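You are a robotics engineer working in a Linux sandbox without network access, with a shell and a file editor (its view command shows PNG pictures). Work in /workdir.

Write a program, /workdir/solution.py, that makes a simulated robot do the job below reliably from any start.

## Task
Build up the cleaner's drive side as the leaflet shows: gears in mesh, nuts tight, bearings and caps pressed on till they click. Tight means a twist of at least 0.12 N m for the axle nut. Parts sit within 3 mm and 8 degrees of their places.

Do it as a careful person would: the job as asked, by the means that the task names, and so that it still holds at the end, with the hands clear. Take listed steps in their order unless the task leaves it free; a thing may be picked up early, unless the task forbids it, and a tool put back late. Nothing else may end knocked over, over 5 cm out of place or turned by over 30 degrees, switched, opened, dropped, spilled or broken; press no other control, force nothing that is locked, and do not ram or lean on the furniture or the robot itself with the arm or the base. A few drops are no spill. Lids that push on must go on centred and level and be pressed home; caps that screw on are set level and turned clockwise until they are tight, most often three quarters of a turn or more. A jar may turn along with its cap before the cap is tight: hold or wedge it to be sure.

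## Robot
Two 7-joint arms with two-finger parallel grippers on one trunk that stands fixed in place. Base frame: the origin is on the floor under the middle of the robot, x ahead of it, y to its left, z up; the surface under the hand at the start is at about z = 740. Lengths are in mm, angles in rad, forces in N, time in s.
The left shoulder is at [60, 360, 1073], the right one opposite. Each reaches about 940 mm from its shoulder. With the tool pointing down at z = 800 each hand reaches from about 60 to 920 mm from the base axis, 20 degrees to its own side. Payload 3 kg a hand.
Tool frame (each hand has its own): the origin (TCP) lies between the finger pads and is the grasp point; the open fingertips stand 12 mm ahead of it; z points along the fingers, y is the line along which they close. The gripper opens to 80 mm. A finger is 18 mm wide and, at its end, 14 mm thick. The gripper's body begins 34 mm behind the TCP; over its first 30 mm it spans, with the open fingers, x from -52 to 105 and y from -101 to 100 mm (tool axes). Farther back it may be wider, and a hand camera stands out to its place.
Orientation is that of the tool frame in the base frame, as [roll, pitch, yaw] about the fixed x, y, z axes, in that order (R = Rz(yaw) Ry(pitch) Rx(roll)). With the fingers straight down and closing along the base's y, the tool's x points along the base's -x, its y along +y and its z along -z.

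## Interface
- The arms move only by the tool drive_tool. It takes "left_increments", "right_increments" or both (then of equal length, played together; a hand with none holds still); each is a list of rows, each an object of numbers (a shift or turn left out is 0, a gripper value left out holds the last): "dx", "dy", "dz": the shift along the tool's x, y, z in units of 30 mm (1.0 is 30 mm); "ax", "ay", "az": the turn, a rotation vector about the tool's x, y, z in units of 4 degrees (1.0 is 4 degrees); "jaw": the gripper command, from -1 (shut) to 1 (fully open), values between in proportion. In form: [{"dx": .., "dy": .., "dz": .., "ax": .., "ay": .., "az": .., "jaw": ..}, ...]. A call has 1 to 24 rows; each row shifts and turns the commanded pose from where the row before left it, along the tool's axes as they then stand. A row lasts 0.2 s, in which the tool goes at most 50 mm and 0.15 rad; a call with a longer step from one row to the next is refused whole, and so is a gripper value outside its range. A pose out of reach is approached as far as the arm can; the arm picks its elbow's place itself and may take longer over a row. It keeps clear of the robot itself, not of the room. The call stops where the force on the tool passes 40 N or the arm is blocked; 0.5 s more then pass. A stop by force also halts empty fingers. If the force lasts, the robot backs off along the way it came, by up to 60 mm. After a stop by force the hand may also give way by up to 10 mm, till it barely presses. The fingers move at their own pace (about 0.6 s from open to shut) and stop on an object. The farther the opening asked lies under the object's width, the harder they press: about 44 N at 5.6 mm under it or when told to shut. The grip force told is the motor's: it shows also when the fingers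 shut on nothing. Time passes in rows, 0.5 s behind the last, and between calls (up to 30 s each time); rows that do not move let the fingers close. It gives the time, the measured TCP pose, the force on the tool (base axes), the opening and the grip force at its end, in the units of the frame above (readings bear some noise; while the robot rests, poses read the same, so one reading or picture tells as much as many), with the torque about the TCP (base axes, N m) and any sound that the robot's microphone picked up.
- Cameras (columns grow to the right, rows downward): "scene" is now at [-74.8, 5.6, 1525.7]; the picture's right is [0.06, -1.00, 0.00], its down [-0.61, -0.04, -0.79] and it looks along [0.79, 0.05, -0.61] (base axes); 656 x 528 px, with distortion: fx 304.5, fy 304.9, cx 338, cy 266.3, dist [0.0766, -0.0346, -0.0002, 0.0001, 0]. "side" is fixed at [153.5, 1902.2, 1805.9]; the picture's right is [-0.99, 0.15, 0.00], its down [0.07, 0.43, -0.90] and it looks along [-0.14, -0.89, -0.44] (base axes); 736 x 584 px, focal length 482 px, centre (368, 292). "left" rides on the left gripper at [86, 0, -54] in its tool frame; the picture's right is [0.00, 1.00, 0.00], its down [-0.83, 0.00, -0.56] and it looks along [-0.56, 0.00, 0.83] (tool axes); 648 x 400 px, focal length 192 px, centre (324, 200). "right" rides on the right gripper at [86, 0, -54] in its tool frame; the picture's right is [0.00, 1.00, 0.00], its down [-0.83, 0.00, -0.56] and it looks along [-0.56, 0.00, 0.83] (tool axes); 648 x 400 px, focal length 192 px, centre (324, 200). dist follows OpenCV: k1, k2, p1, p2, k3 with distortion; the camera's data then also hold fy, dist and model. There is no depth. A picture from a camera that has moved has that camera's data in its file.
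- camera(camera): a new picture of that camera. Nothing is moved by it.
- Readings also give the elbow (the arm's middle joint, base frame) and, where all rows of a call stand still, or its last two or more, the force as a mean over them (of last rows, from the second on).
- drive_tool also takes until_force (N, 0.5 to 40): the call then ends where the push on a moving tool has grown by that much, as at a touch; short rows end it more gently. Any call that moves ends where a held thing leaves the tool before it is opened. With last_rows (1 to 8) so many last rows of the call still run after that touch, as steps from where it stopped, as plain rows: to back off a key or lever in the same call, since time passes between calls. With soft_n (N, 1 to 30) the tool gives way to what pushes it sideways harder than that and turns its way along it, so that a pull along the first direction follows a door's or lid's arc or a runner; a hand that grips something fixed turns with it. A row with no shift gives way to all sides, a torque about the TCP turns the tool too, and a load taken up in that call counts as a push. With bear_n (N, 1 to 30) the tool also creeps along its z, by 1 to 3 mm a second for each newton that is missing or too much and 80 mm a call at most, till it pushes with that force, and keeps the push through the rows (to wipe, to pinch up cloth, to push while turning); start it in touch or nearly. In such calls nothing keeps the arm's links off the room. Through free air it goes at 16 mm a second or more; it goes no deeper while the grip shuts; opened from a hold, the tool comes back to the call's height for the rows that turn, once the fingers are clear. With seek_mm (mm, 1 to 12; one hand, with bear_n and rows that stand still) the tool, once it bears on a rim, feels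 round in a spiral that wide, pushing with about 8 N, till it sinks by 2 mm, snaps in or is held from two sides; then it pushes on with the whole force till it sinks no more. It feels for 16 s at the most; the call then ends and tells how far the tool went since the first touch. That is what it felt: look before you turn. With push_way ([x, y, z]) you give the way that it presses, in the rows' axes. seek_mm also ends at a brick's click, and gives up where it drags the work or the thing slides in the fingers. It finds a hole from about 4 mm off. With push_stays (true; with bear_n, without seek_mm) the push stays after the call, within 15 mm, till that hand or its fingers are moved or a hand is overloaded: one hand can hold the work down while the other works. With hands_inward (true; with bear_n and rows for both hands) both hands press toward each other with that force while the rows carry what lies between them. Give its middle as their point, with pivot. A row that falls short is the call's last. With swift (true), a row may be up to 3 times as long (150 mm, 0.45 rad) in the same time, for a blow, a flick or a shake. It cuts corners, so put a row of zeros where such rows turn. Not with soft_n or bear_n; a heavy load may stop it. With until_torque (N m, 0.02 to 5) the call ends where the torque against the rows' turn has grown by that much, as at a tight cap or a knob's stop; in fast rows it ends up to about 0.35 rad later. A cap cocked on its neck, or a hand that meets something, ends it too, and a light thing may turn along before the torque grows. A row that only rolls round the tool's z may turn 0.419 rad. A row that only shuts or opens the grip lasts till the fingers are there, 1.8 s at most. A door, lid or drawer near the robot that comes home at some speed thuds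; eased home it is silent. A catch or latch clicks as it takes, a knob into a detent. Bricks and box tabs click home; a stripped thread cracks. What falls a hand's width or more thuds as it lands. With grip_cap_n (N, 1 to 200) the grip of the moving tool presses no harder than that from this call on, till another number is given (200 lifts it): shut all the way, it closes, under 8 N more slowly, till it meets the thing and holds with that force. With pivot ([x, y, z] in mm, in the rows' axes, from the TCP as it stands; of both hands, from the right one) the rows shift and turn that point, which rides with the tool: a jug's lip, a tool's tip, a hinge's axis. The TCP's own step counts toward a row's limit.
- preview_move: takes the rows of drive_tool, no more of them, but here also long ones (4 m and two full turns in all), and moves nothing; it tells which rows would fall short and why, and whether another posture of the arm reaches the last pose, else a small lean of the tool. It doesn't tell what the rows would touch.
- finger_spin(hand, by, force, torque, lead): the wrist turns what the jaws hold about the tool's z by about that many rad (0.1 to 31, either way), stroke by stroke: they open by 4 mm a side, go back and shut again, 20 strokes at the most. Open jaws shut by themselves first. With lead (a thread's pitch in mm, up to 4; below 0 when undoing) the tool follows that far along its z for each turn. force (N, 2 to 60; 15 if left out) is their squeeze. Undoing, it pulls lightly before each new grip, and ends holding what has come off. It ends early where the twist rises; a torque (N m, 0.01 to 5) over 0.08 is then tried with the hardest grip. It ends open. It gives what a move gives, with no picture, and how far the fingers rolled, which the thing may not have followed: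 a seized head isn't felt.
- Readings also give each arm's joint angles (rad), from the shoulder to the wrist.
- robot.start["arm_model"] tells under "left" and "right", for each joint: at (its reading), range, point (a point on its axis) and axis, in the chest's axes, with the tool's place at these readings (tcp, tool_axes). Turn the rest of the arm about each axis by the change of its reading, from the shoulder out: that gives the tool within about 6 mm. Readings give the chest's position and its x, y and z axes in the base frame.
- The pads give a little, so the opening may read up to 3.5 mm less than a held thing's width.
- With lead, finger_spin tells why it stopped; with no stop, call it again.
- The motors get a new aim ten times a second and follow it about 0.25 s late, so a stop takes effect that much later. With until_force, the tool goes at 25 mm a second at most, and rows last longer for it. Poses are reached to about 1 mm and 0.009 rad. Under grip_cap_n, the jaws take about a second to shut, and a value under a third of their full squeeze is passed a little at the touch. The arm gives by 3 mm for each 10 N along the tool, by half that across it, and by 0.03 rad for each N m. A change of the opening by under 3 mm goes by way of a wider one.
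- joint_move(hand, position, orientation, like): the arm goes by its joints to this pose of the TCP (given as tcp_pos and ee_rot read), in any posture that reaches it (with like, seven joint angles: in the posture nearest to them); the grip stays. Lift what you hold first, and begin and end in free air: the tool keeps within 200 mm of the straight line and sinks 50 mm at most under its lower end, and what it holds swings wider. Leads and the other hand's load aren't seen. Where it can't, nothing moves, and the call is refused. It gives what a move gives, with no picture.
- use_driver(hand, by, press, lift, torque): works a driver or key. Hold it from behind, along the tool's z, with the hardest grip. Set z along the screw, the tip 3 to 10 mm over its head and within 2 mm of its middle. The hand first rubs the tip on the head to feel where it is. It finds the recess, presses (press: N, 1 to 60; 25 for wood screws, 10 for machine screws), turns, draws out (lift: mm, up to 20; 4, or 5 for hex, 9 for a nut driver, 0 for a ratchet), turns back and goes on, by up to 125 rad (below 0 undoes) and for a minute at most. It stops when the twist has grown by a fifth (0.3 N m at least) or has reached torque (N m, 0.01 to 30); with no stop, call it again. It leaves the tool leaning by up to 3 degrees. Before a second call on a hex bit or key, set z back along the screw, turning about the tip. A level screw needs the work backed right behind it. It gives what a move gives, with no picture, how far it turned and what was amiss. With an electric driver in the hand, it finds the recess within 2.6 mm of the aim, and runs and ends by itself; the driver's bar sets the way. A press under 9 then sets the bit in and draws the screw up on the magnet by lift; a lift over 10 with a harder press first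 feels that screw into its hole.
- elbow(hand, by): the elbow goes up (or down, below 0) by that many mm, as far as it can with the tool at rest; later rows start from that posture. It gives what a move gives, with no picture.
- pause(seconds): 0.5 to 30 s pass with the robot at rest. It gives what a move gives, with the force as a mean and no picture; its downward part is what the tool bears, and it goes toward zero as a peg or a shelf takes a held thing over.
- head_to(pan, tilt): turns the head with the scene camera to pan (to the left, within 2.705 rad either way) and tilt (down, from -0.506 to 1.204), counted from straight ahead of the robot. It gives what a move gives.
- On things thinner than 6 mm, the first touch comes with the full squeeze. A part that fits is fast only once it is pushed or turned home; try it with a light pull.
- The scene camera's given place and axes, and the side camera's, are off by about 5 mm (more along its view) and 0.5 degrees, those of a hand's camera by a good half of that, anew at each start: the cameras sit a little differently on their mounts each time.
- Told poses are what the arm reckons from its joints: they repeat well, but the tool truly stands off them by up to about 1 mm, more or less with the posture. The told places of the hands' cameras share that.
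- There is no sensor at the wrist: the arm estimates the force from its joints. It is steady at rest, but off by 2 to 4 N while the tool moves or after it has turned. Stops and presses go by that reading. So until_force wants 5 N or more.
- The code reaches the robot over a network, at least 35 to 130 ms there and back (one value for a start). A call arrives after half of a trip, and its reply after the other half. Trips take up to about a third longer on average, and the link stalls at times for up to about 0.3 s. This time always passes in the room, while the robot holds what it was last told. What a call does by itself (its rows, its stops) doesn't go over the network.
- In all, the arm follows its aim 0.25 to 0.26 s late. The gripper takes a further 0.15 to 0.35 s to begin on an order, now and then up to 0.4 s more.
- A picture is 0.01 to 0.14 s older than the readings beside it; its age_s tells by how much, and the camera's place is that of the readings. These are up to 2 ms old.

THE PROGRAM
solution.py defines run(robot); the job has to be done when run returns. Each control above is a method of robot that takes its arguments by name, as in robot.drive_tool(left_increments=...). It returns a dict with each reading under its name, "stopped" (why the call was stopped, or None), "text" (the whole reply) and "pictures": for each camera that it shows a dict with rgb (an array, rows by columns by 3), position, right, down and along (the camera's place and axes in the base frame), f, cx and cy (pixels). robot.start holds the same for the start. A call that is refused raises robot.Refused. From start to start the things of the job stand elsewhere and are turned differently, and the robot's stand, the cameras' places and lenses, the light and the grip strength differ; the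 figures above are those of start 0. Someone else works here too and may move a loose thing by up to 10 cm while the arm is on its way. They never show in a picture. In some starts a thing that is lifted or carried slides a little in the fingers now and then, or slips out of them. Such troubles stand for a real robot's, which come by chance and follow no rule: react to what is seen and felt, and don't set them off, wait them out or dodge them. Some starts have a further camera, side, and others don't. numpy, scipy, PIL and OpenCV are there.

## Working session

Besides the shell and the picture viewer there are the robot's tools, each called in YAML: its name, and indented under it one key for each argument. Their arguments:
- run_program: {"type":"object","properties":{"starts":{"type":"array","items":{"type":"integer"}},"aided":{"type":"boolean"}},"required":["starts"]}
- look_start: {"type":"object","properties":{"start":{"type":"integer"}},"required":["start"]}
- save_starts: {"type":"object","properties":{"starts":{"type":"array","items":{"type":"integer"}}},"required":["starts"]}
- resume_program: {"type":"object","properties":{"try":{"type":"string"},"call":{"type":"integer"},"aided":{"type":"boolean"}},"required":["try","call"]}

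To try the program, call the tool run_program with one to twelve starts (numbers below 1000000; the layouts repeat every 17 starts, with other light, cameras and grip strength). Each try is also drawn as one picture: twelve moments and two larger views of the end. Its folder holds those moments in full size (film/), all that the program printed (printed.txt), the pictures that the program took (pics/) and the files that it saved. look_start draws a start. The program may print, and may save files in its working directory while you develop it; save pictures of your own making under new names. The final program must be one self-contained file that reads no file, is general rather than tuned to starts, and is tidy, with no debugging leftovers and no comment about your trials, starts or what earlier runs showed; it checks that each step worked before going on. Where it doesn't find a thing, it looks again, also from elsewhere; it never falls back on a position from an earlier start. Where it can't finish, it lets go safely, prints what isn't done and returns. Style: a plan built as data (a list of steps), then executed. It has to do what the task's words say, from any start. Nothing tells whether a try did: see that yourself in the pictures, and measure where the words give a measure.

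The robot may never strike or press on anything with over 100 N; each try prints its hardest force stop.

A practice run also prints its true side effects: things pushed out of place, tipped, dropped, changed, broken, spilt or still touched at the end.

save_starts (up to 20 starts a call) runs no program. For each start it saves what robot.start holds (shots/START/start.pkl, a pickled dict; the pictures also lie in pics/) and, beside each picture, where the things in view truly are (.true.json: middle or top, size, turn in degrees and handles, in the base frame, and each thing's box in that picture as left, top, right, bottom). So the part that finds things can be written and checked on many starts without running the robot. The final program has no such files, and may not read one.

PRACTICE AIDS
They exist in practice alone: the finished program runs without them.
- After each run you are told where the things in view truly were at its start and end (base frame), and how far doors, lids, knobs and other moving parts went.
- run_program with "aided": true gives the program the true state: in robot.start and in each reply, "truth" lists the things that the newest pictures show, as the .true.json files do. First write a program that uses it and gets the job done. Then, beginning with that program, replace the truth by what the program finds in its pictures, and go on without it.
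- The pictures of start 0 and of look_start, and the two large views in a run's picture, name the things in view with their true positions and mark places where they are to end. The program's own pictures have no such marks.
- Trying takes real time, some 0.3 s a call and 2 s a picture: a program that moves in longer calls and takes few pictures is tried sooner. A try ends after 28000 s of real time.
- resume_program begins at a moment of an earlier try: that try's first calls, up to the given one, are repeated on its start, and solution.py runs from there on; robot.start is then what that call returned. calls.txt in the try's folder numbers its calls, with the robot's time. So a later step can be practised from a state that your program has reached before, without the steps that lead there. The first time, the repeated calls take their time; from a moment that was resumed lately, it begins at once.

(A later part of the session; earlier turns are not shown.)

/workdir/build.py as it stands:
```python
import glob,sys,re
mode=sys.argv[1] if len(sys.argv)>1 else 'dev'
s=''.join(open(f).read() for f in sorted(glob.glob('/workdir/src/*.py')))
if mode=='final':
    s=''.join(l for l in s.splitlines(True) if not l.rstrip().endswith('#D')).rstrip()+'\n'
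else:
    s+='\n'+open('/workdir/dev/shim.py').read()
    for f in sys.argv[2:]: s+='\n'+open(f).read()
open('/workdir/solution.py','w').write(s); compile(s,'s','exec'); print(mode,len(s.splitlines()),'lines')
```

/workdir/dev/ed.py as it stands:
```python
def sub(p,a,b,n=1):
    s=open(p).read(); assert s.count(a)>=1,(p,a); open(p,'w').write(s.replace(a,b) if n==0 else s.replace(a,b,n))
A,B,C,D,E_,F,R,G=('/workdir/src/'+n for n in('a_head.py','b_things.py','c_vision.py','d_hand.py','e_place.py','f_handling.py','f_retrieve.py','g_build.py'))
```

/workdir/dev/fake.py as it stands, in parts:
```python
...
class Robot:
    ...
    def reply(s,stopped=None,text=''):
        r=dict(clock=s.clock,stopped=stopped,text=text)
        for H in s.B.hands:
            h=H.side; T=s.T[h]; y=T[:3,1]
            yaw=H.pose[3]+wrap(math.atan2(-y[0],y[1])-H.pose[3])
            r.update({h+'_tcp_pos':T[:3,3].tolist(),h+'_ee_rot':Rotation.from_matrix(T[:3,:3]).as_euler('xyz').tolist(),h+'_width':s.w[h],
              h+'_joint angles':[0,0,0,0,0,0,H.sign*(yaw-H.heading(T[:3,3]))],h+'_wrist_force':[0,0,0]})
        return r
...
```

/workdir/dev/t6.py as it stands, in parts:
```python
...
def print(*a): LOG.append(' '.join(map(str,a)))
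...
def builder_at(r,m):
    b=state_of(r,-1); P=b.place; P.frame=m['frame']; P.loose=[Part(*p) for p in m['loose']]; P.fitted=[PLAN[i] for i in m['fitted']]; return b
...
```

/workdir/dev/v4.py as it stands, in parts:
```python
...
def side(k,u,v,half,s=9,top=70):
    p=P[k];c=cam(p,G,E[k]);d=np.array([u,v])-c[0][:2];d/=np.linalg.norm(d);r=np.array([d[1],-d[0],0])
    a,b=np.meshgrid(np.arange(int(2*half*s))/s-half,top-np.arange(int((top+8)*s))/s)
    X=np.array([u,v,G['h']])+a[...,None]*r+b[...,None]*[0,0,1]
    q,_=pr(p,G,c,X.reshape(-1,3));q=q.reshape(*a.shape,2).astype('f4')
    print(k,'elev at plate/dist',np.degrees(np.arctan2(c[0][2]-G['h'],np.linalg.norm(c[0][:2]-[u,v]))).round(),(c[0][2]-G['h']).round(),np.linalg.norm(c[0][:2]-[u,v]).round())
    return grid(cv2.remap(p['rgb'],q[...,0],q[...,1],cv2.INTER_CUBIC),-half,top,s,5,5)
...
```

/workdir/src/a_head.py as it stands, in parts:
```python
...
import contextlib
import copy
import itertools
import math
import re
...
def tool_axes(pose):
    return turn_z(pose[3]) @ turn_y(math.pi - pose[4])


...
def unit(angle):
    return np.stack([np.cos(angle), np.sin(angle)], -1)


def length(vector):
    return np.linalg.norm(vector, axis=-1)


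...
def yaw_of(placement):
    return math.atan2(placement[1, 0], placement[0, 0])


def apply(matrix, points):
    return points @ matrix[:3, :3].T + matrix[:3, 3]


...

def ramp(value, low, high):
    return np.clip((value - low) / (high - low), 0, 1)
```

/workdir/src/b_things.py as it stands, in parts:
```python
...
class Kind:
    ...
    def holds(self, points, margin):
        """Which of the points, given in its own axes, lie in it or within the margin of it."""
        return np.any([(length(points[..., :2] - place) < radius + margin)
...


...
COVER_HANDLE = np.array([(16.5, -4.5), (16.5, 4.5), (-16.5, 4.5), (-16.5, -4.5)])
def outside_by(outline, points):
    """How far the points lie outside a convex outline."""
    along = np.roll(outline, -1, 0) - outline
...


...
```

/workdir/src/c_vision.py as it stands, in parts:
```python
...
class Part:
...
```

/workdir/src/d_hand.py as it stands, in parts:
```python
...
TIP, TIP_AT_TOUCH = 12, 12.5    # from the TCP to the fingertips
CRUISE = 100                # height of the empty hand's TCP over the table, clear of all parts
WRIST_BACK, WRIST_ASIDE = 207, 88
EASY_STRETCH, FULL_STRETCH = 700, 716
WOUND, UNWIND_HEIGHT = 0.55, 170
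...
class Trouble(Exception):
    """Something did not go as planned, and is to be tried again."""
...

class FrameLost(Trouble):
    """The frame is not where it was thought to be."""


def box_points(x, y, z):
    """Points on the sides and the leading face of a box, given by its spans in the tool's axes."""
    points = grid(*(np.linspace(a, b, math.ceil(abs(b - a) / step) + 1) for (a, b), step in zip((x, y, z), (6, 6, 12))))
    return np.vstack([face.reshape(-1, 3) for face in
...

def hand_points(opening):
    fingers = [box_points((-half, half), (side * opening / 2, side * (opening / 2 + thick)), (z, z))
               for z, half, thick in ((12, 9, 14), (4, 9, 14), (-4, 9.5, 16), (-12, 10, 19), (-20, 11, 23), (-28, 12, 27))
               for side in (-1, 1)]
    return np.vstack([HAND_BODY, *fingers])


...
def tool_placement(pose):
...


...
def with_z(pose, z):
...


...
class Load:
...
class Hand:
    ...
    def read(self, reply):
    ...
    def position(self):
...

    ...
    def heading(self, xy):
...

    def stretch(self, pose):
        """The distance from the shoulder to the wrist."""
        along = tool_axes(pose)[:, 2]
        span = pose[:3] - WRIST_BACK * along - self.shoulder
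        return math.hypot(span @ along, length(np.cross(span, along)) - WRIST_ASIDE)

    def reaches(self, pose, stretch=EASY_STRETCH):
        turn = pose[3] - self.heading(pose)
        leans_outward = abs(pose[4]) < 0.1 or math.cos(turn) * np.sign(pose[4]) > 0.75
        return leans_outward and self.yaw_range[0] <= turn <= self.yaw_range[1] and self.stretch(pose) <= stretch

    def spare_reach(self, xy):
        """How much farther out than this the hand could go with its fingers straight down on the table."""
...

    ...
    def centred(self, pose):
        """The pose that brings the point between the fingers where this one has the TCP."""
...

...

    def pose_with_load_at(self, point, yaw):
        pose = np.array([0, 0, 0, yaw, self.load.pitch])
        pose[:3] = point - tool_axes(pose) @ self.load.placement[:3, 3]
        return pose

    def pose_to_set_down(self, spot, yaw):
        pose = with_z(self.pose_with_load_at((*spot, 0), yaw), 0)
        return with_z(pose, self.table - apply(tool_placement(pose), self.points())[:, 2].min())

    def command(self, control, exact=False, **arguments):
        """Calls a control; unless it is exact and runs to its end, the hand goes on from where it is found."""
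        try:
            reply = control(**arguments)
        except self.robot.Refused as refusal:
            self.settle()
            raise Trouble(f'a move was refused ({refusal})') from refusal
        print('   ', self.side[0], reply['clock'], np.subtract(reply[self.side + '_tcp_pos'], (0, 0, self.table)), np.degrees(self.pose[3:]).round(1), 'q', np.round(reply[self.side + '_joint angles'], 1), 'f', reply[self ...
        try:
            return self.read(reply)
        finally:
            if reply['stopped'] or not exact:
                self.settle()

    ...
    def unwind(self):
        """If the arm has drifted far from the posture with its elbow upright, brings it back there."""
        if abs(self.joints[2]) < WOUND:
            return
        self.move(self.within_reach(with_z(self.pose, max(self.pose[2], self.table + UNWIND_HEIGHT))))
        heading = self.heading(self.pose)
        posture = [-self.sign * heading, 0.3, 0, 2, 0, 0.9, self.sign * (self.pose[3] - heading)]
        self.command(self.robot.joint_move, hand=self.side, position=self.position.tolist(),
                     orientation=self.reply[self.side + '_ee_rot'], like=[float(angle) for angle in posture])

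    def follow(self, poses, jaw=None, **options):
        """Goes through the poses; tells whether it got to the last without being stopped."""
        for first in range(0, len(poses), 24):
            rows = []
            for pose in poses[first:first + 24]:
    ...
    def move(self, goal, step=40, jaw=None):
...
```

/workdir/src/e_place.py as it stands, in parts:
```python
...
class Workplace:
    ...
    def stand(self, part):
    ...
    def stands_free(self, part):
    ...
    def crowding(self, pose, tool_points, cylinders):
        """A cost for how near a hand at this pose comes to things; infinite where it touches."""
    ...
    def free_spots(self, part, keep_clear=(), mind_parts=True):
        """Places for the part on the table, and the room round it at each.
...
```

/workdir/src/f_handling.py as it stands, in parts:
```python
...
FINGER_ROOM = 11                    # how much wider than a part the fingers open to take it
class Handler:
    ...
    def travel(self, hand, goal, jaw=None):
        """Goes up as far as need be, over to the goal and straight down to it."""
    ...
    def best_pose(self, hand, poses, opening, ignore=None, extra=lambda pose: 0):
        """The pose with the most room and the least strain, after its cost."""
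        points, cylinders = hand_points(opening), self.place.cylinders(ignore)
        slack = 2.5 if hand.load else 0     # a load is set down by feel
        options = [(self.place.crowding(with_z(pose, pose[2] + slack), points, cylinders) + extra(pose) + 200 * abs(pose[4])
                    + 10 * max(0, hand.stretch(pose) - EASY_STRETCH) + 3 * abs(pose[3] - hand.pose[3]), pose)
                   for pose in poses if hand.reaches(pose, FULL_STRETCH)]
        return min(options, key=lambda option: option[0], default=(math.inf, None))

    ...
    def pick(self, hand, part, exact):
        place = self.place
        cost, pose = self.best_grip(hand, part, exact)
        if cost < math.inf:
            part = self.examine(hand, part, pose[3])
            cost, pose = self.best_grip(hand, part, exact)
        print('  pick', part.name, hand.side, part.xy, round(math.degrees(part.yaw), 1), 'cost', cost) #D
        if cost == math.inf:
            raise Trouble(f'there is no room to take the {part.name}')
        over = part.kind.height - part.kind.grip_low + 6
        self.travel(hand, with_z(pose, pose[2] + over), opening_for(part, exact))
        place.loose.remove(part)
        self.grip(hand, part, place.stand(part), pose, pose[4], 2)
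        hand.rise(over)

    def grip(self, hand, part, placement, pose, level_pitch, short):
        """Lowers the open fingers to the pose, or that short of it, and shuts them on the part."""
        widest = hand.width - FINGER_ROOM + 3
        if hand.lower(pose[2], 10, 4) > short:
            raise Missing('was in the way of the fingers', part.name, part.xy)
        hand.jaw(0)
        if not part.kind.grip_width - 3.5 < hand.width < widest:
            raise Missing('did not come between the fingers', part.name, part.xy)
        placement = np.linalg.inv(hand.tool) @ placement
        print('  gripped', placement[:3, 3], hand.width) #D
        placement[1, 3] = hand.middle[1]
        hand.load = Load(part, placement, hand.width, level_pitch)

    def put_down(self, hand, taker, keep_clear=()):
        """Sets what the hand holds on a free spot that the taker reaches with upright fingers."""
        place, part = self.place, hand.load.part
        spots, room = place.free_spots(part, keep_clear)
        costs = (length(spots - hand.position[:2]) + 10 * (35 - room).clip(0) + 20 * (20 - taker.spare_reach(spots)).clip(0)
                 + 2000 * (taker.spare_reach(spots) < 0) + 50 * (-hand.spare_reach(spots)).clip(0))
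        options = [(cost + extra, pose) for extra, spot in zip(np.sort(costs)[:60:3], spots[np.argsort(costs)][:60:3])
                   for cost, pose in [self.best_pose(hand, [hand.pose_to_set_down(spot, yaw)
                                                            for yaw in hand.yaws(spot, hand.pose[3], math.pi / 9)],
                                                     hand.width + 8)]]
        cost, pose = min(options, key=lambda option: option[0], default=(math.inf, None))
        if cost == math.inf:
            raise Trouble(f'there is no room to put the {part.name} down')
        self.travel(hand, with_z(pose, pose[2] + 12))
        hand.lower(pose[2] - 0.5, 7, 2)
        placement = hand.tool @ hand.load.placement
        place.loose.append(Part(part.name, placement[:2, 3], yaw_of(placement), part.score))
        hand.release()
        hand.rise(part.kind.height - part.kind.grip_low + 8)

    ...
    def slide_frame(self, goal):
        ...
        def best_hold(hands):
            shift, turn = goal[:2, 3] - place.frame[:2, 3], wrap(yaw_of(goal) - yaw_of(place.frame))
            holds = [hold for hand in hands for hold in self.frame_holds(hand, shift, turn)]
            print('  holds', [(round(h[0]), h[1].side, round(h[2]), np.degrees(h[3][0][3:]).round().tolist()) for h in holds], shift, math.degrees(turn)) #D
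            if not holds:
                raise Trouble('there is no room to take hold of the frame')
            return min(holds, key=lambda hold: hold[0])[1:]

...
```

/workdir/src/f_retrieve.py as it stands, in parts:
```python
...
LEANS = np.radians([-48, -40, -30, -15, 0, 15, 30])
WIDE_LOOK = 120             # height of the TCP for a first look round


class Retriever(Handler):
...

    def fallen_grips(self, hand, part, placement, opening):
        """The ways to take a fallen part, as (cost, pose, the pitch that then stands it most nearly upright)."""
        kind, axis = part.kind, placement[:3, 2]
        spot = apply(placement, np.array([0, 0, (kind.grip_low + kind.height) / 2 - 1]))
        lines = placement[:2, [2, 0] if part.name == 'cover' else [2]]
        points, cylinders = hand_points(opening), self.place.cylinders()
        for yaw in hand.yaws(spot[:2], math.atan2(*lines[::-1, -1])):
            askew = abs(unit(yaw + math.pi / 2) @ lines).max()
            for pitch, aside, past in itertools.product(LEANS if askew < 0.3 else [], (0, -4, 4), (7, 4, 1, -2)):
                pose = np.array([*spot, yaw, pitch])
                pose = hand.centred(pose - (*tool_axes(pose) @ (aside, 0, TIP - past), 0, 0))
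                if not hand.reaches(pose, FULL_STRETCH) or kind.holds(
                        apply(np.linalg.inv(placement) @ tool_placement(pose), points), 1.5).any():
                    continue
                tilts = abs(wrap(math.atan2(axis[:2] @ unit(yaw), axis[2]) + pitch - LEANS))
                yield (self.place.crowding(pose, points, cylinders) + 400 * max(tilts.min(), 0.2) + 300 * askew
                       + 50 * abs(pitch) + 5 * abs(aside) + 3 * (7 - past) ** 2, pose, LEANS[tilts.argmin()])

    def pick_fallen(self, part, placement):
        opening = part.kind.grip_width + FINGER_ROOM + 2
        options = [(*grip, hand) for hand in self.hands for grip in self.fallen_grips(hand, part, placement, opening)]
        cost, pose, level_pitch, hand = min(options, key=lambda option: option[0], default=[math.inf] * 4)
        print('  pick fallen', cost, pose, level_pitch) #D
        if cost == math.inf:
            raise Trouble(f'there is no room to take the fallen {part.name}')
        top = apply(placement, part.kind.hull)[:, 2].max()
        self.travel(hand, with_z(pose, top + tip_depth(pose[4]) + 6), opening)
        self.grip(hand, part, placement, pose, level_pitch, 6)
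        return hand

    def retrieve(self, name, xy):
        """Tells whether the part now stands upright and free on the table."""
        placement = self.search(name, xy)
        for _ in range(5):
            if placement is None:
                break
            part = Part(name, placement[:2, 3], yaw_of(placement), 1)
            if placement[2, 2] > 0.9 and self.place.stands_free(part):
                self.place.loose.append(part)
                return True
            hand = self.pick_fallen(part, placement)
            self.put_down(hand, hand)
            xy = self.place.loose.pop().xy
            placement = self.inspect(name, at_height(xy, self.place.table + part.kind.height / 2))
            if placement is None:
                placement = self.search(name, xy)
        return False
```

```bash
cd /workdir; cp -r src src_023; cat > /tmp/e1.py <<'EOF'
exec(open('/workdir/dev/ed.py').read())
sub(D,'''WRIST_BACK, WRIST_ASIDE = 207, 88
''','''UPPER_ARM, FOREARM, WRIST_BACK, WRIST_ASIDE = 326.6, 392.8, 207, 88
LEAST_BEND = -0.27          # of the wrist; below 0 the fingers point higher than the forearm
''')
sub(D,'''class FrameLost(Trouble):
    """The frame is not where it was thought to be."""
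''','''class FrameLost(Trouble):
    """The frame is not where it was thought to be."""


class Refusal(Trouble):
    """The robot would not make a move."""
''')
sub(D,'''    def stretch(self, pose):
        """The distance from the shoulder to the wrist."""
        along = tool_axes(pose)[:, 2]
        span = pose[:3] - WRIST_BACK * along - self.shoulder
        return math.hypot(span @ along, length(np.cross(span, along)) - WRIST_ASIDE)

    def reaches(self, pose, stretch=EASY_STRETCH):
        turn = pose[3] - self.heading(pose)
        leans_outward = abs(pose[4]) < 0.1 or math.cos(turn) * np.sign(pose[4]) > 0.75
        return leans_outward and self.yaw_range[0] <= turn <= self.yaw_range[1] and self.stretch(pose) <= stretch
''','''    def wrist(self, pose):
        """How far the wrist is from the shoulder, across the tool and along it."""
        along = tool_axes(pose)[:, 2]
        span = pose[:3] - WRIST_BACK * along - self.shoulder
        return length(np.cross(span, along)) - WRIST_ASIDE, span @ along

    def stretch(self, pose):
        return math.hypot(*self.wrist(pose))

    def bend(self, pose):
        """The angle from the forearm down to the fingers."""
        stretch = self.stretch(pose)
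        return math.atan2(*self.wrist(pose)) - math.acos((stretch ** 2 + FOREARM ** 2 - UPPER_ARM ** 2)
                                                         / (2 * stretch * FOREARM))

    def reaches(self, pose, stretch=EASY_STRETCH):
        turn = pose[3] - self.heading(pose)
        leans_outward = abs(pose[4]) < 0.1 or math.cos(turn) * np.sign(pose[4]) > 0.75
        return (leans_outward and self.yaw_range[0] <= turn <= self.yaw_range[1]
                and UPPER_ARM < self.stretch(pose) <= stretch and self.bend(pose) > LEAST_BEND)
''')
sub(D,'''    def pose_to_set_down(self, spot, yaw):
        pose = with_z(self.pose_with_load_at((*spot, 0), yaw), 0)
''','''    def pose_to_set_down(self, spot, yaw, lean):
        """A lean of less than 1 leaves the part tilted."""
        pose = with_z(self.pose_with_load_at((*spot, 0), yaw, lean), 0)
''')
sub(D,'''    def pose_with_load_at(self, point, yaw):
        pose = np.array([0, 0, 0, yaw, self.load.pitch])
''','''    def pose_with_load_at(self, point, yaw, lean=1):
        pose = np.array([0, 0, 0, yaw, lean * self.load.pitch])
''')
sub(D,"raise Trouble(f'a move was refused ({refusal})') from refusal","raise Refusal(f'a move was refused ({refusal})') from refusal")
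sub(D,'''        self.command(self.robot.joint_move, hand=self.side, position=self.position.tolist(),
                     orientation=self.reply[self.side + '_ee_rot'], like=[float(angle) for angle in posture])
''','''        try:
            self.command(self.robot.joint_move, hand=self.side, position=self.position.tolist(),
                         orientation=self.reply[self.side + '_ee_rot'], like=[float(angle) for angle in posture])
        except Refusal:
            with contextlib.suppress(Refusal):
                self.command(self.robot.elbow, hand=self.side, by=UPPER_ARM)
''')
EOF
python3 /tmp/e1.py; grep -n "refused" runs/023_*/log.txt | head -5 | cut -c1-300; cat dev/rlog.sh; bash dev/rlog.sh 023 303 | sed -n 1,60p | cut -c1-200
```

```text
runs/023_start304/log.txt:517:a move was refused (it found no way there; nothing moved): trying again
runs/023_start304/log.txt:520:a move was refused (it found no way there; nothing moved): trying again
runs/023_start304/log.txt:523:a move was refused (it found no way there; nothing moved): trying again
runs/023_start304/log.txt:527:a move was refused (it found no way there; nothing moved): trying again
runs/023_start304/log.txt:530:a move was refused (it found no way there; nothing moved): trying again
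#!/bin/bash
grep -E "^DROP|^INSPECT|^RESULT|trying again|pick fallen|^  blobs" /workdir/runs/$1_start$2/log.txt | sed -E 's/array//g; s/np.float64//g; s/ +/ /g; s/\.0\b//g; s/([0-9]\.[0-9]{2})[0-9]+/\1/g; s/: trying again//; s/pics to/p/; s/INSPECT/I/' | grep -v "was dropped" | grep -v "${4:-blobs}" | cut -c1-${3:-150}
DROP cap [690. -72.] 78 -0.8
I cap p 29 [715. -86. 762.] -> (([713.5, -85.9, 762.5]), 138) truth []
 pick fallen 957.10 [717.11 -88.65 773.34 2.08 0. ] -0.83
I cap p 33 [620. -89. 746.] -> (([623.3, -86.4, 747.9]), 93) truth []
 pick fallen 312.77 [623.57 -84.69 752.9 3.12 0. ] -0.83
I cap p 37 [621. -80. 746.] -> (([613.3, -79. , 746.6]), 2) truth []
RESULT cap:ok:164
DROP cap [ 652. -141.] 78 -0.8
I cap p 46 [ 644. -173. 750.] -> (([ 642.9, -172.5, 748.2]), 93) truth []
 pick fallen 671.63 [ 646.49 -170.06 753.23 0.43 0. ] 0.52
I cap p 50 [ 620. -141. 746.] -> (([ 628. , -140.6, 748.1]), 95) truth []
 pick fallen 454.70 [ 628.29 -139.97 753.04 -0.12 0. ] 0.52
I cap p 54 [ 621. -140. 746.] -> (([ 631.8, -135.7, 748. ]), 95) truth []
 pick fallen 452.56 [ 631.77 -137.45 752.95 -0.13 0. ] 0.52
I cap p 58 [ 620. -140. 746.] -> (([ 629.2, -142.5, 748. ]), 95) truth []
 pick fallen 455.33 [ 629.52 -141.85 753.02 -0.12 0. ] 0.52
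I cap p 62 [ 620. -141. 746.] -> (([ 631.7, -140.2, 748.7]), 88) truth []
 pick fallen 405.61 [ 632.1 -139.58 753.67 -0.15 0. ] 0.52
I cap p 66 [ 621. -140. 746.] -> (([ 630.7, -136.6, 748.1]), 97) truth []
RESULT cap:ok:378
the cover slipped from the fingers
I cover p 83 [630. -93. 744.] -> (([638.1, -92.7, 761.1]), 11) truth [([638, -95, 761], 10)]
 pick fallen 140.08 [633.3 -91.08 772.98 3.18 0. ] 0.26
I cover p 87 [ 600. -240. 751.] -> (([ 599.8, -240.4, 751.2]), 0) truth [([600, -242, 751], 0)]
DROP cover [769. -49.] 85 0
I cover p 96 [805. -46. 744.] -> (([793.4, -37.6, 762.8]), 16) truth [([794, -40, 762], 16)]
 pick fallen inf [795.12 -37.31 781.2 -0.81 0.26] 0.52
there is no room to take the fallen cover
RESULT cover:LOST:204
DROP cap [696. -89.] 78 -0.8
I cap p 113 [694. -91. 762.] -> (([693.2, -91.1, 758.5]), 174) truth [([694, -93, 757], 180)]
 pick fallen 1243.68 [691.98 -92.34 769.21 -0.78 0. ] -0.83
I cap p 117 [589. -89. 746.] -> (([597.3, -88.6, 746.5]), 179) truth [([597, -90, 746], 180)]
 pick fallen 837.95 [595.17 -94.03 755.77 0.89 0.52] -0.83
I cap p 121 [591. -90. 746.] -> (([594.2, -86.2, 748.4]), 86) truth [([594, -88, 748], 88)]
 pick fallen 267.55 [594.87 -84.6 753.37 2.89 0. ] -0.83
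I cap p 125 [591. -80. 746.] -> (([587.3, -76.9, 746.8]), 1) truth [([587, -79, 746], 0)]
RESULT cap:ok:203
DROP small gear [ 708. -174.] 102 -0.3
I small gear p 134 [ 642. -290. 744.] -> (([ 641. , -289.7, 746.5]), 0) truth [([641, -292, 746], 0)]
RESULT small gear:ok:82
DROP roller [720. 25.] 108 -0.8
I roller p 143 [725. 23. 820.] -> (([728.2, 24.1, 815.6]), 45) truth [([728, 24, 815], 44)]
 pick fallen 80.00 [728.45 22.88 821.71 -3.91 0. ] -0.83
I roller p 147 [570. 110. 749.] -> (([569.4, 109.1, 749. ]), 0) truth [([570, 109, 749], 0)]
RESULT roller:ok:124
```

```bash
cd /workdir; cat > /tmp/e2.py <<'EOF'
exec(open('/workdir/dev/ed.py').read())
sub(A,'import copy\n','import copy\nimport functools\n')
sub(D,'def hand_points(opening):','@functools.lru_cache\ndef hand_points(opening):')
s=open(F).read()
a=s.index('    def put_down('); b=s.index("        self.travel(hand, with_z(pose, pose[2] + 12))")
s=s[:a]+'''    def set_down_pose(self, hand, taker, keep_clear, elbow_room):
        spots, room = self.place.free_spots(hand.load.part, keep_clear)
        spare = taker.spare_reach(spots)
        costs = (length(spots - hand.position[:2]) + 10 * (elbow_room - room).clip(0) + 20 * (20 - spare).clip(0)
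                 + 2000 * (spare < 0) + 50 * (-hand.spare_reach(spots)).clip(0))

        def facing(pose):
            """A part that is left on its side is best taken again with its top toward the robot."""
            top = tool_axes(pose) @ hand.load.placement[:3, 2]
            return 300 * (top[2] < 0.6) * (1 + top[:2] @ unit(hand.heading(pose)))

        def ways(lean):
            for i in np.argsort(costs)[::3]:
                yaws = hand.yaws(spots[i], hand.pose[3], math.pi / 9)
                cost, pose = self.best_pose(hand, [hand.pose_to_set_down(spots[i], yaw, lean) for yaw in yaws],
                                            hand.width + 8, extra=facing)
                if cost < math.inf:
                    yield cost + costs[i] + 5000 * (1 - lean), pose

        leans = (1, 0.7) if abs(hand.load.pitch) > 0.3 else (1,)
        options = [way for lean in leans for way in itertools.islice(ways(lean), 20)]
        if not options:
            raise Trouble(f'there is no room to put the {hand.load.part.name} down')
        return cheapest(options)[1]

    def put_down(self, hand, taker, keep_clear=(), elbow_room=35):
        """Sets what the hand holds on a free spot that the taker reaches with upright fingers."""
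        place, part = self.place, hand.load.part
        pose = self.set_down_pose(hand, taker, keep_clear, elbow_room)
        print('  put down', pose[:3], np.degrees(pose[3:]), math.degrees(hand.load.pitch)) #D
'''+s[b:]
open(F,'w').write(s)
sub(F,"        return min(options, key=lambda option: option[0], default=(math.inf, None))","        return cheapest(options, (math.inf, None))")
sub(F,"            return min(holds, key=lambda hold: hold[0])[1:]","            return cheapest(holds)[1:]")
sub(A,'''def ramp(value''','''def cheapest(options, default=None):
    """The option whose first entry, its cost, is the lowest."""
    return min(options, key=lambda option: option[0], default=default)


def ramp(value''')
# grip with a given width
sub(F,'''        self.grip(hand, part, place.stand(part), pose, pose[4], 2)''','''        self.grip(hand, part, place.stand(part), pose, pose[4], 2)''')
sub(F,'''        widest = hand.width - FINGER_ROOM + 3
''','''        widest = hand.width - FINGER_ROOM + 3
''')
sub(F,"        if not part.kind.grip_width - 3.5 < hand.width < widest:","        if not min(widest - 8, part.kind.grip_width - 3.5) < hand.width < widest:")
s=open(R).read()
a=s.index('    def fallen_grips('); b=s.index("        top = apply(placement, part.kind.hull)")
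s=s[:a]+'''    def fallen_grips(self, hand, part, placement):
        """The ways to take a fallen part, as (cost, hand, pose, opening, the pitch that best stands it up)."""
        kind, axis, cylinders = part.kind, placement[:3, 2], self.place.cylinders()
        spot = apply(placement, np.array([0, 0, (kind.grip_low + kind.height) / 2 - 1]))
        line = placement[:, 0] if part.name == 'cover' else axis
        for yaw in hand.yaws(spot[:2], math.atan2(line[1], line[0])):
            askew, width = span_of(part, unit(yaw + math.pi / 2) @ placement[:2, :3])
            opening = width + FINGER_ROOM + 2
            for pitch, aside, past in itertools.product(LEANS if askew < 0.3 else [], (0, -4, 4), (7, 4, 1, -2)):
                pose = np.array([*spot, yaw, pitch])
                pose = hand.centred(pose - (*tool_axes(pose) @ (aside, 0, TIP - past), 0, 0))
                if not hand.reaches(pose, FULL_STRETCH) or kind.holds(
                        apply(np.linalg.inv(placement) @ tool_placement(pose), hand_points(opening)), 1.5).any():
                    continue
                tilts = np.arccos([np.clip((tool_axes((0, 0, 0, yaw, lean)) @ tool_axes(pose).T @ axis)[2], -1, 1)
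                                   for lean in LEANS])
                costs = (np.interp(tilts, *TILT_COSTS) + 30 * abs(LEANS))
                yield (self.place.crowding(pose, hand_points(opening), cylinders) + costs.min() + 300 * askew
                       + 50 * abs(pitch) + 5 * abs(aside) + 3 * (7 - past) ** 2,
                       hand, pose, opening, LEANS[costs.argmin()])

    def pick_fallen(self, part, placement):
        options = [grip for hand in self.hands for grip in self.fallen_grips(hand, part, placement)]
        cost, hand, pose, opening, level_pitch = cheapest(options, [math.inf] * 5)
        print('  pick fallen', cost, pose, opening, level_pitch) #D
        if cost == math.inf:
            raise Trouble(f'there is no room to take the fallen {part.name}')
'''+s[b:]
s=s.replace('''            self.put_down(hand, hand)
''','''            self.put_down(hand, hand, [lambda spots: 50 - outside_by(self.place.extent, spots)], ROLLING_ROOM)
''')
s=s.replace('''WIDE_LOOK = 120             # height of the TCP for a first look round

''','''# What it is worth to set a part down at a tilt: it comes to rest upright, on its side or on its top.
TILT_COSTS = np.radians([10, 45, 55, 112, 125, 180]), (0, 250, 800, 800, 1400, 1600)
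WIDE_LOOK = 120             # height of the TCP for a first look round
ROLLING_ROOM = 100


def span_of(part, line):
    """How askew fingers meet a part if they shut along a line, given in its axes, and its width between them."""
    x, y, z = line
    if part.name == 'cover':
        return min((math.hypot(x, z), part.kind.grip_width), (math.hypot(y, z), np.ptp(COVER_HANDLE[:, 0])))
    return min((abs(z), part.kind.grip_width), (math.hypot(x, y), part.kind.height))

''')
s=s.replace("costs = (np.interp(tilts, *TILT_COSTS) + 30 * abs(LEANS))","costs = np.interp(tilts, *TILT_COSTS) + 30 * abs(LEANS)")
open(R,'w').write(s)
EOF
python3 /tmp/e2.py; python3 build.py dev; cat dev/load.py; cat > dev/t5.py <<'EOF'
# planning of grips and set-downs for the inspections of run 023 (placements from /tmp/t6_*.pkl)
exec(open('/workdir/dev/t6.py').read().split("if __name__")[0])
done=set()
for f in glob.glob('/tmp/t6_*.pkl'):
  for r,name,n,pl in pickle.load(open(f,'rb')):
    if pl is None or (r,n) in done or (len(sys.argv)>1 and name not in sys.argv[1].split(',')): continue
    done.add((r,n)); M=pickle.load(open(f'/workdir/runs/{r}/pics.pkl','rb')); b=builder_at(r,M[n]); P=b.place
    part=Part(name,pl[:2,3],yaw_of(pl),1)
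    if pl[2,2]>0.9 and P.stands_free(part): continue
    t0=time.time(); o=[g for h in b.hands for g in b.fallen_grips(h,part,pl)]; c,h,pose,op,lp=cheapest(o,[math.inf]*5); t1=time.time()
    s=f'{r[-3:]} {name} {n} tilt {math.degrees(math.acos(np.clip(pl[2,2],-1,1))):.0f} cost {c:.0f}'
    if c<math.inf:
        h.pose=pose; h.tool=tool_placement(pose); h.width=op-13; h.load=Load(part,np.linalg.inv(h.tool)@pl,h.width,lp)
        s+=f' {h.side[0]} {pose[:2].round()} p {math.degrees(pose[4]):.0f} op {op} lp {math.degrees(lp):.0f}'
        try:
            q=b.set_down_pose(h,h,[lambda spots: 50 - outside_by(P.extent, spots)],ROLLING_ROOM); top=tool_axes(q)@h.load.placement[:3,2]
            s+=f' -> {q[:2].round()} p {math.degrees(q[4]):.0f} tilt {math.degrees(math.acos(np.clip(top[2],-1,1))):.0f} out {top[:2]@unit(h.heading(q)):.1f}'
        except Trouble as e: s+=' '+str(e)
    builtins.print(s,f'{t1-t0:.1f}s {time.time()-t1:.1f}s',flush=True)
EOF
ls /tmp/t6_*.pkl; timeout 560 python3 dev/t5.py | sort
```

```text
dev 2085 lines
import glob,pickle,time,sys,os
_src=''.join(open(f).read() for f in sorted(glob.glob('/workdir/src/*.py')))
exec(compile(_src,'solution','exec'))
np.set_printoptions(suppress=True,linewidth=200,precision=2)
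NAMES={'white pinion':'pinion','large idler gear':'large gear','small idler gear':'small gear','axle spacer':'spacer','drive wheel':'wheel','bumper roller':'roller','gear cover':'cover','sealed bearing':'bearing','axle nut':'nut','push cap':'cap','cleaner side frame':'frame'}
def mount_of(start,side):
    st=pickle.load(open(f'/workdir/shots/{start%17}/start.pkl','rb'))
    T=rigid(st[side+'_tcp_pos'],Rotation.from_euler('xyz',st[side+'_ee_rot']).as_matrix())
    return np.linalg.inv(T)@camera_pose(st['pictures'][side])
def surveys():
    for f in sorted(glob.glob('/workdir/runs/01[01]*/survey.pkl')):
        s=int(f.split('start')[1].split('/')[0]);P,T=pickle.load(open(f,'rb'))
        yield s,P,T

def load_run(run):
    d=glob.glob(f'/workdir/runs/{run}*')[0]
    M=pickle.load(open(d+'/pics.pkl','rb'))
    F=[f for f in sorted(glob.glob(d+'/pics/*.png'),key=lambda f:int(os.path.basename(f).split('_')[0])) if not os.path.basename(f).startswith('000')]
    assert len(F)>=len(M),(len(F),len(M))
    for m,f in zip(M,F): m['file']=f
    return M
def view_of(m,corr=None):
    p=dict(m); p['rgb']=cv2.imread(m['file'])[...,::-1]
    return View(p,m['mount'],m['corr'] if corr is None else corr,m['w'],m['table'])
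def overlay(v,edges,scale=3,centre=None,half=60,col=(255,0,0)):
    im=cv2.resize(v.rgb.astype(np.uint8),None,fx=scale,fy=scale,interpolation=cv2.INTER_CUBIC)
    for e in edges:
        for q in v.project(e.points): cv2.circle(im,tuple(np.round((q+.5)*scale-.5).astype(int).tolist()),1,col,-1)
    if centre is not None:
        c=(v.project(np.array(centre))*scale).astype(int);h=half*scale
        im=cv2.copyMakeBorder(im,h,h,h,h,0)[c[1]:c[1]+2*h,c[0]:c[0]+2*h]
    return im
def sheet(ims,n,name='pics/a.png'):
    ims=list(ims);ims+=[ims[0]*0]*(-len(ims)%n)
    cv2.imwrite('/workdir/'+name,np.vstack([np.hstack(ims[i:i+n]) for i in range(0,len(ims),n)])[...,::-1])

def state_of(run,i):
    d=glob.glob(f'/workdir/runs/{run}*')[0]; s=int(d.split('start')[1].split('_')[0])
    S=pickle.load(open(d+'/states.pkl','rb'))[i]
    class R: start=pickle.load(open(f'/workdir/shots/{s%17}/start.pkl','rb'))
    b=Builder(R); P=b.place; b.oriented=True
    P.table,P.frame,P.back,P.extent=S['table'],S['frame'],S['back'],S['extent']
    P.loose=[Part(*p) for p in S['loose']]; P.fitted=[PLAN[i] for i in S['fitted']]
    for h,d in zip(b.hands,S['hands']):
        d=dict(d); d.pop('_load',None); h.__dict__.update(d)
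    return b

def draw_place(P,name=None,extra=[],s=0.75):
    im=np.full((int(640*s),int(1400*s),3),255,np.uint8)
    def px(xy): xy=np.atleast_2d(xy); return np.column_stack([(700-xy[:,1])*s,(1080-xy[:,0])*s]).round().astype(np.int32)
    cv2.polylines(im,[px(P.frame_corners())],True,(0,0,255),2)
    if P.extent is not None: cv2.polylines(im,[px(P.extent)],True,(0,160,0),1)
    if P.back is not None: cv2.polylines(im,[px(np.column_stack(P.back[::-1]))],False,(160,0,160),1)
    for x,y,t,r in P.cylinders(): cv2.circle(im,tuple(px([x,y])[0].tolist()),int(r*s),(0,0,0),1)
    for p in P.loose: cv2.putText(im,p.name[:3],tuple((px(p.xy)[0]+(8,0)).tolist()),0,0.4,(200,0,0))
    for sg in (1,-1):
        cv2.circle(im,tuple(px([60,360*sg])[0].tolist()),int((math.sqrt(700**2-114**2)+88)*s),(150,150,150),1)
    for e in extra: cv2.circle(im,tuple(px(e)[0].tolist()),2,(255,0,0),-1)
    if name: cv2.imwrite('/workdir/'+name,im[...,::-1])
    return im

def load_run(run):
    d=glob.glob(f'/workdir/runs/{run}*')[0]
    M=pickle.load(open(d+'/pics.pkl','rb'))
    F=[f for f in sorted(glob.glob(d+'/pics/*.png'),key=lambda f:int(os.path.basename(f).split('_')[0])) if not os.path.basename(f).startswith('000')]
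    for m,f in zip(M,F): m['file']=f
    return M[:len(F)]
def all_runs(*pats):
    return [os.path.basename(d) for p in pats for d in sorted(glob.glob(f'/workdir/runs/{p}*')) if os.path.exists(d+'/pics.pkl')]
/tmp/t6_cap,roller,wheel,spacer,bearing,pinion,small gear,large gear.pkl
/tmp/t6_nut,cover.pkl
300 cap 140 tilt 1 cost 162 r [745. -56.] p 0 op 28.5 lp 0 -> [ 620. -250.] p 0 tilt 1 out -0.0 1.2s 0.2s
300 cap 153 tilt 175 cost 1813 r [631. -91.] p 0 op 28.5 lp -48 -> [ 649. -320.] p -48 tilt 127 out 0.6 1.4s 0.2s
300 cap 157 tilt 179 cost 959 r [ 605. -219.] p 30 op 28.5 lp -40 -> [ 649. -320.] p -40 tilt 110 out 0.9 1.1s 0.2s
300 cap 161 tilt 89 cost 293 r [ 602. -229.] p 0 op 28.5 lp -48 -> [ 638. -269.] p -48 tilt 41 out 0.6 0.3s 0.2s
300 large gear 101 tilt 13 cost 9 r [585. 127.] p 0 op 66.5 lp 15 -> [569. 199.] p 15 tilt 2 out -0.0 1.1s 0.1s
300 small gear 114 tilt 7 cost 161 r [664.  41.] p 0 op 56.5 lp 0 -> [ 593. -280.] p 0 tilt 7 out -0.1 1.3s 0.2s
300 small gear 127 tilt 1 cost 132 l [576.  94.] p 0 op 56.5 lp 0 -> [708. 157.] p 0 tilt 1 out 0.0 1.1s 0.2s
300 wheel 38 tilt 1 cost 109 r [ 630. -135.] p 0 op 51 lp 0 -> [ 590. -129.] p 0 tilt 1 out 0.0 0.9s 0.1s
300 wheel 51 tilt 17 cost 170 r [784. -15.] p 15 op 51 lp 30 -> [ 589. -131.] p 30 tilt 2 out 0.0 0.4s 0.2s
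301 bearing 104 tilt 10 cost 220 l [704. -34.] p -15 op 38.5 lp -15 -> [592. 340.] p -15 tilt 10 out 0.2 1.5s 0.1s
301 cover 117 tilt 17 cost 162 r [815.  17.] p -15 op 46.0 lp -30 -> [609. -31.] p -30 tilt 2 out 0.0 0.2s 0.3s
301 nut 34 tilt 90 cost 64 l [675. 268.] p 30 op 39.5 lp -48 -> [568. 389.] p -48 tilt 12 out 0.2 0.4s 0.3s
301 nut 42 tilt 90 cost 63 l [684. 304.] p 30 op 39.5 lp -48 -> [588. 339.] p -48 tilt 12 out 0.2 0.4s 0.2s
301 nut 50 tilt 90 cost 68 l [682. 304.] p 30 op 39.5 lp -48 -> [658. 309.] p -48 tilt 12 out 0.2 0.3s 0.2s
301 nut 71 tilt 91 cost 73 l [776. 105.] p 30 op 39.5 lp -48 -> [748. 140.] p -48 tilt 13 out 0.2 0.3s 0.2s
301 nut 79 tilt 90 cost 64 l [766. 118.] p 30 op 39.5 lp -48 -> [748. 141.] p -48 tilt 12 out 0.2 0.3s 0.1s
301 nut 87 tilt 90 cost 67 l [774. 119.] p 30 op 39.5 lp -48 -> [748. 140.] p -48 tilt 12 out 0.2 0.3s 0.1s
301 spacer 135 tilt 1 cost 244 l [ 658. -134.] p 0 op 30.5 lp 0 -> [566. -40.] p 0 tilt 1 out -0.0 1.3s 0.2s
302 bearing 138 tilt 1 cost 188 r [ 734. -121.] p 0 op 38.5 lp 0 -> [ 600. -289.] p 0 tilt 1 out -0.0 1.1s 0.2s
302 cap 151 tilt 180 cost inf 0.3s 0.0s
302 cap 155 tilt 90 cost 250 r [ 790. -255.] p 0 op 28.5 lp -48 -> [ 791. -349.] p -48 tilt 42 out 0.6 0.2s 0.1s
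302 nut 101 tilt 179 cost 932 l [852.  62.] p -40 op 39.5 lp 30 -> [600. 400.] p 30 tilt 109 out 0.7 0.4s 0.2s
302 nut 105 tilt 91 cost 318 l [813. 237.] p 0 op 39.5 lp -48 -> [612. 410.] p -48 tilt 44 out 0.6 0.2s 0.1s
302 nut 113 tilt 90 cost 64 l [815. 237.] p 30 op 39.5 lp -48 -> [628. 399.] p -48 tilt 12 out 0.2 0.3s 0.2s
302 nut 121 tilt 90 cost 66 l [715. 322.] p 30 op 39.5 lp -48 -> [609. 409.] p -48 tilt 12 out 0.2 0.3s 0.1s
302 roller 29 tilt 90 cost 967 l [687.  74.] p 0 op 31 lp 0 -> [590. 409.] p 0 tilt 90 out -1.0 0.5s 0.2s
302 small gear 88 tilt 1 cost 140 l [800.  -2.] p -15 op 56.5 lp -15 -> [612. 410.] p -15 tilt 1 out 0.0 0.8s 0.1s
302 wheel 75 tilt 0 cost 108 l [720. 146.] p 0 op 51 lp 0 -> [610. 410.] p 0 tilt 0 out 0.0 0.7s 0.2s
303 cap 113 tilt 174 cost 1422 l [694. -91.] p 15 op 28.5 lp -48 -> [ 563. -197.] p -48 tilt 112 out 0.8 1.4s 0.1s
303 cap 117 tilt 179 cost 956 r [595. -94.] p 30 op 28.5 lp -40 -> [ 600. -298.] p -40 tilt 109 out 0.8 1.2s 0.1s
303 cap 121 tilt 86 cost 227 l [594. -87.] p 0 op 28.5 lp -48 -> [560. -91.] p -48 tilt 38 out 0.6 0.4s 0.1s
303 cap 29 tilt 139 cost 1144 r [717. -89.] p 0 op 28.5 lp -30 -> [584. -88.] p -30 tilt 109 out 0.8 0.3s 0.1s
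303 cap 33 tilt 93 cost 273 r [624. -85.] p 0 op 28.5 lp -48 -> [591. -78.] p -48 tilt 45 out 0.6 0.5s 0.2s
303 cap 46 tilt 93 cost 743 r [ 642. -171.] p 0 op 28.5 lp -48 -> [551. -99.] p -48 tilt 46 out 0.5 0.5s 0.2s
303 cap 50 tilt 96 cost 800 l [ 628. -140.] p 0 op 28.5 lp 0 -> [ 545. -126.] p 0 tilt 96 out -1.0 0.5s 0.2s
303 cap 54 tilt 95 cost 801 r [ 632. -137.] p 0 op 28.5 lp 0 -> [ 594. -330.] p 0 tilt 95 out -1.0 0.5s 0.2s
303 cap 58 tilt 95 cost 800 l [ 630. -142.] p 0 op 28.5 lp 0 -> [ 545. -126.] p 0 tilt 95 out -1.0 0.5s 0.2s
303 cap 62 tilt 97 cost 801 r [ 630. -142.] p 0 op 28.5 lp 0 -> [ 594. -330.] p 0 tilt 97 out -1.0 0.5s 0.2s
303 cap 66 tilt 96 cost 800 r [ 631. -138.] p 0 op 28.5 lp 0 -> [ 594. -328.] p 0 tilt 96 out -1.0 0.5s 0.2s
303 cover 83 tilt 11 cost 62 r [635. -91.] p -15 op 22 lp 0 -> [ 601. -238.] p 0 tilt 5 out 0.1 0.5s 0.1s
303 cover 96 tilt 16 cost 365 r [791. -41.] p 0 op 46.0 lp 15 -> [ 594. -246.] p 15 tilt 6 out 0.0 0.2s 0.1s
303 roller 143 tilt 45 cost 21 r [730.  25.] p 0 op 45 lp -40 -> [ 590. -397.] p -40 tilt 5 out 0.1 0.4s 0.1s
304 bearing 131 tilt 0 cost 256 r [ 696. -286.] p 0 op 38.5 lp 0 -> [ 604. -428.] p 0 tilt 0 out -0.0 0.6s 0.2s
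304 cap 42 tilt 96 cost 1214 r [742. -59.] p 0 op 25 lp 0 -> [593. -80.] p 0 tilt 96 out -1.0 0.4s 0.2s
304 cap 86 tilt 87 cost 1061 r [741. -71.] p 15 op 28.5 lp -48 -> [ 587. -290.] p -48 tilt 26 out 0.2 0.4s 0.1s
304 large gear 73 tilt 5 cost 120 r [ 763. -231.] p 0 op 66.5 lp 0 -> [ 587. -290.] p 0 tilt 5 out 0.1 0.7s 0.2s
304 nut 101 tilt 87 cost 232 l [587. -43.] p 0 op 39.5 lp -48 -> [601. 231.] p -48 tilt 39 out 0.5 0.4s 0.1s
304 nut 97 tilt 180 cost 945 l [ 648. -103.] p 30 op 39.5 lp -40 -> [732. 211.] p -40 tilt 110 out 0.8 1.4s 0.1s
304 pinion 29 tilt 2 cost 45 l [661.  46.] p 0 op 46 lp 0 -> [590. 250.] p 0 tilt 2 out -0.0 1.4s 0.2s
304 roller 60 tilt 90 cost 263 r [759. -91.] p 30 op 45 lp -48 -> [ 574. -307.] p -48 tilt 12 out 0.2 0.4s 0.1s
304 small gear 114 tilt 90 cost 66 r [ 654. -268.] p 30 op 56.5 lp -48 -> [ 588. -289.] p -48 tilt 12 out 0.2 0.3s 0.2s
305 cap 142 tilt 178 cost inf 0.7s 0.0s
305 cap 151 tilt 179 cost 1288 l [ 757. -141.] p -40 op 28.5 lp 30 -> [ 599. -147.] p 30 tilt 111 out 0.8 0.9s 0.2s
305 cap 155 tilt 180 cost 983 r [ 737. -148.] p 30 op 28.5 lp -40 -> [ 609. -170.] p -40 tilt 110 out 0.8 0.9s 0.1s
305 cap 159 tilt 90 cost 312 r [ 725. -149.] p 0 op 28.5 lp -48 -> [ 610. -211.] p -48 tilt 42 out 0.4 0.3s 0.1s
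305 cap 89 tilt 2 cost 427 r [762. -71.] p 0 op 28.5 lp 0 -> [ 674. -222.] p 0 tilt 2 out 0.0 1.2s 0.2s
305 nut 52 tilt 93 cost 338 r [782. -95.] p 0 op 39.5 lp -48 -> [ 739. -220.] p -48 tilt 45 out 0.6 0.3s 0.1s
305 nut 60 tilt 91 cost 77 r [ 765. -160.] p -48 op 39.5 lp 30 -> [ 740. -221.] p 30 tilt 13 out 0.2 0.3s 0.2s
305 nut 68 tilt 90 cost 74 r [ 775. -156.] p -48 op 39.5 lp 30 -> [ 740. -221.] p 30 tilt 12 out 0.2 0.3s 0.2s
305 roller 102 tilt 1 cost 110 l [740.  97.] p 0 op 45 lp 0 -> [598. 364.] p 0 tilt 1 out -0.0 1.3s 0.2s
305 roller 129 tilt 0 cost 14 r [ 784. -101.] p 0 op 45 lp 0 -> [ 700. -280.] p 0 tilt 0 out 0.0 1.0s 0.2s
```

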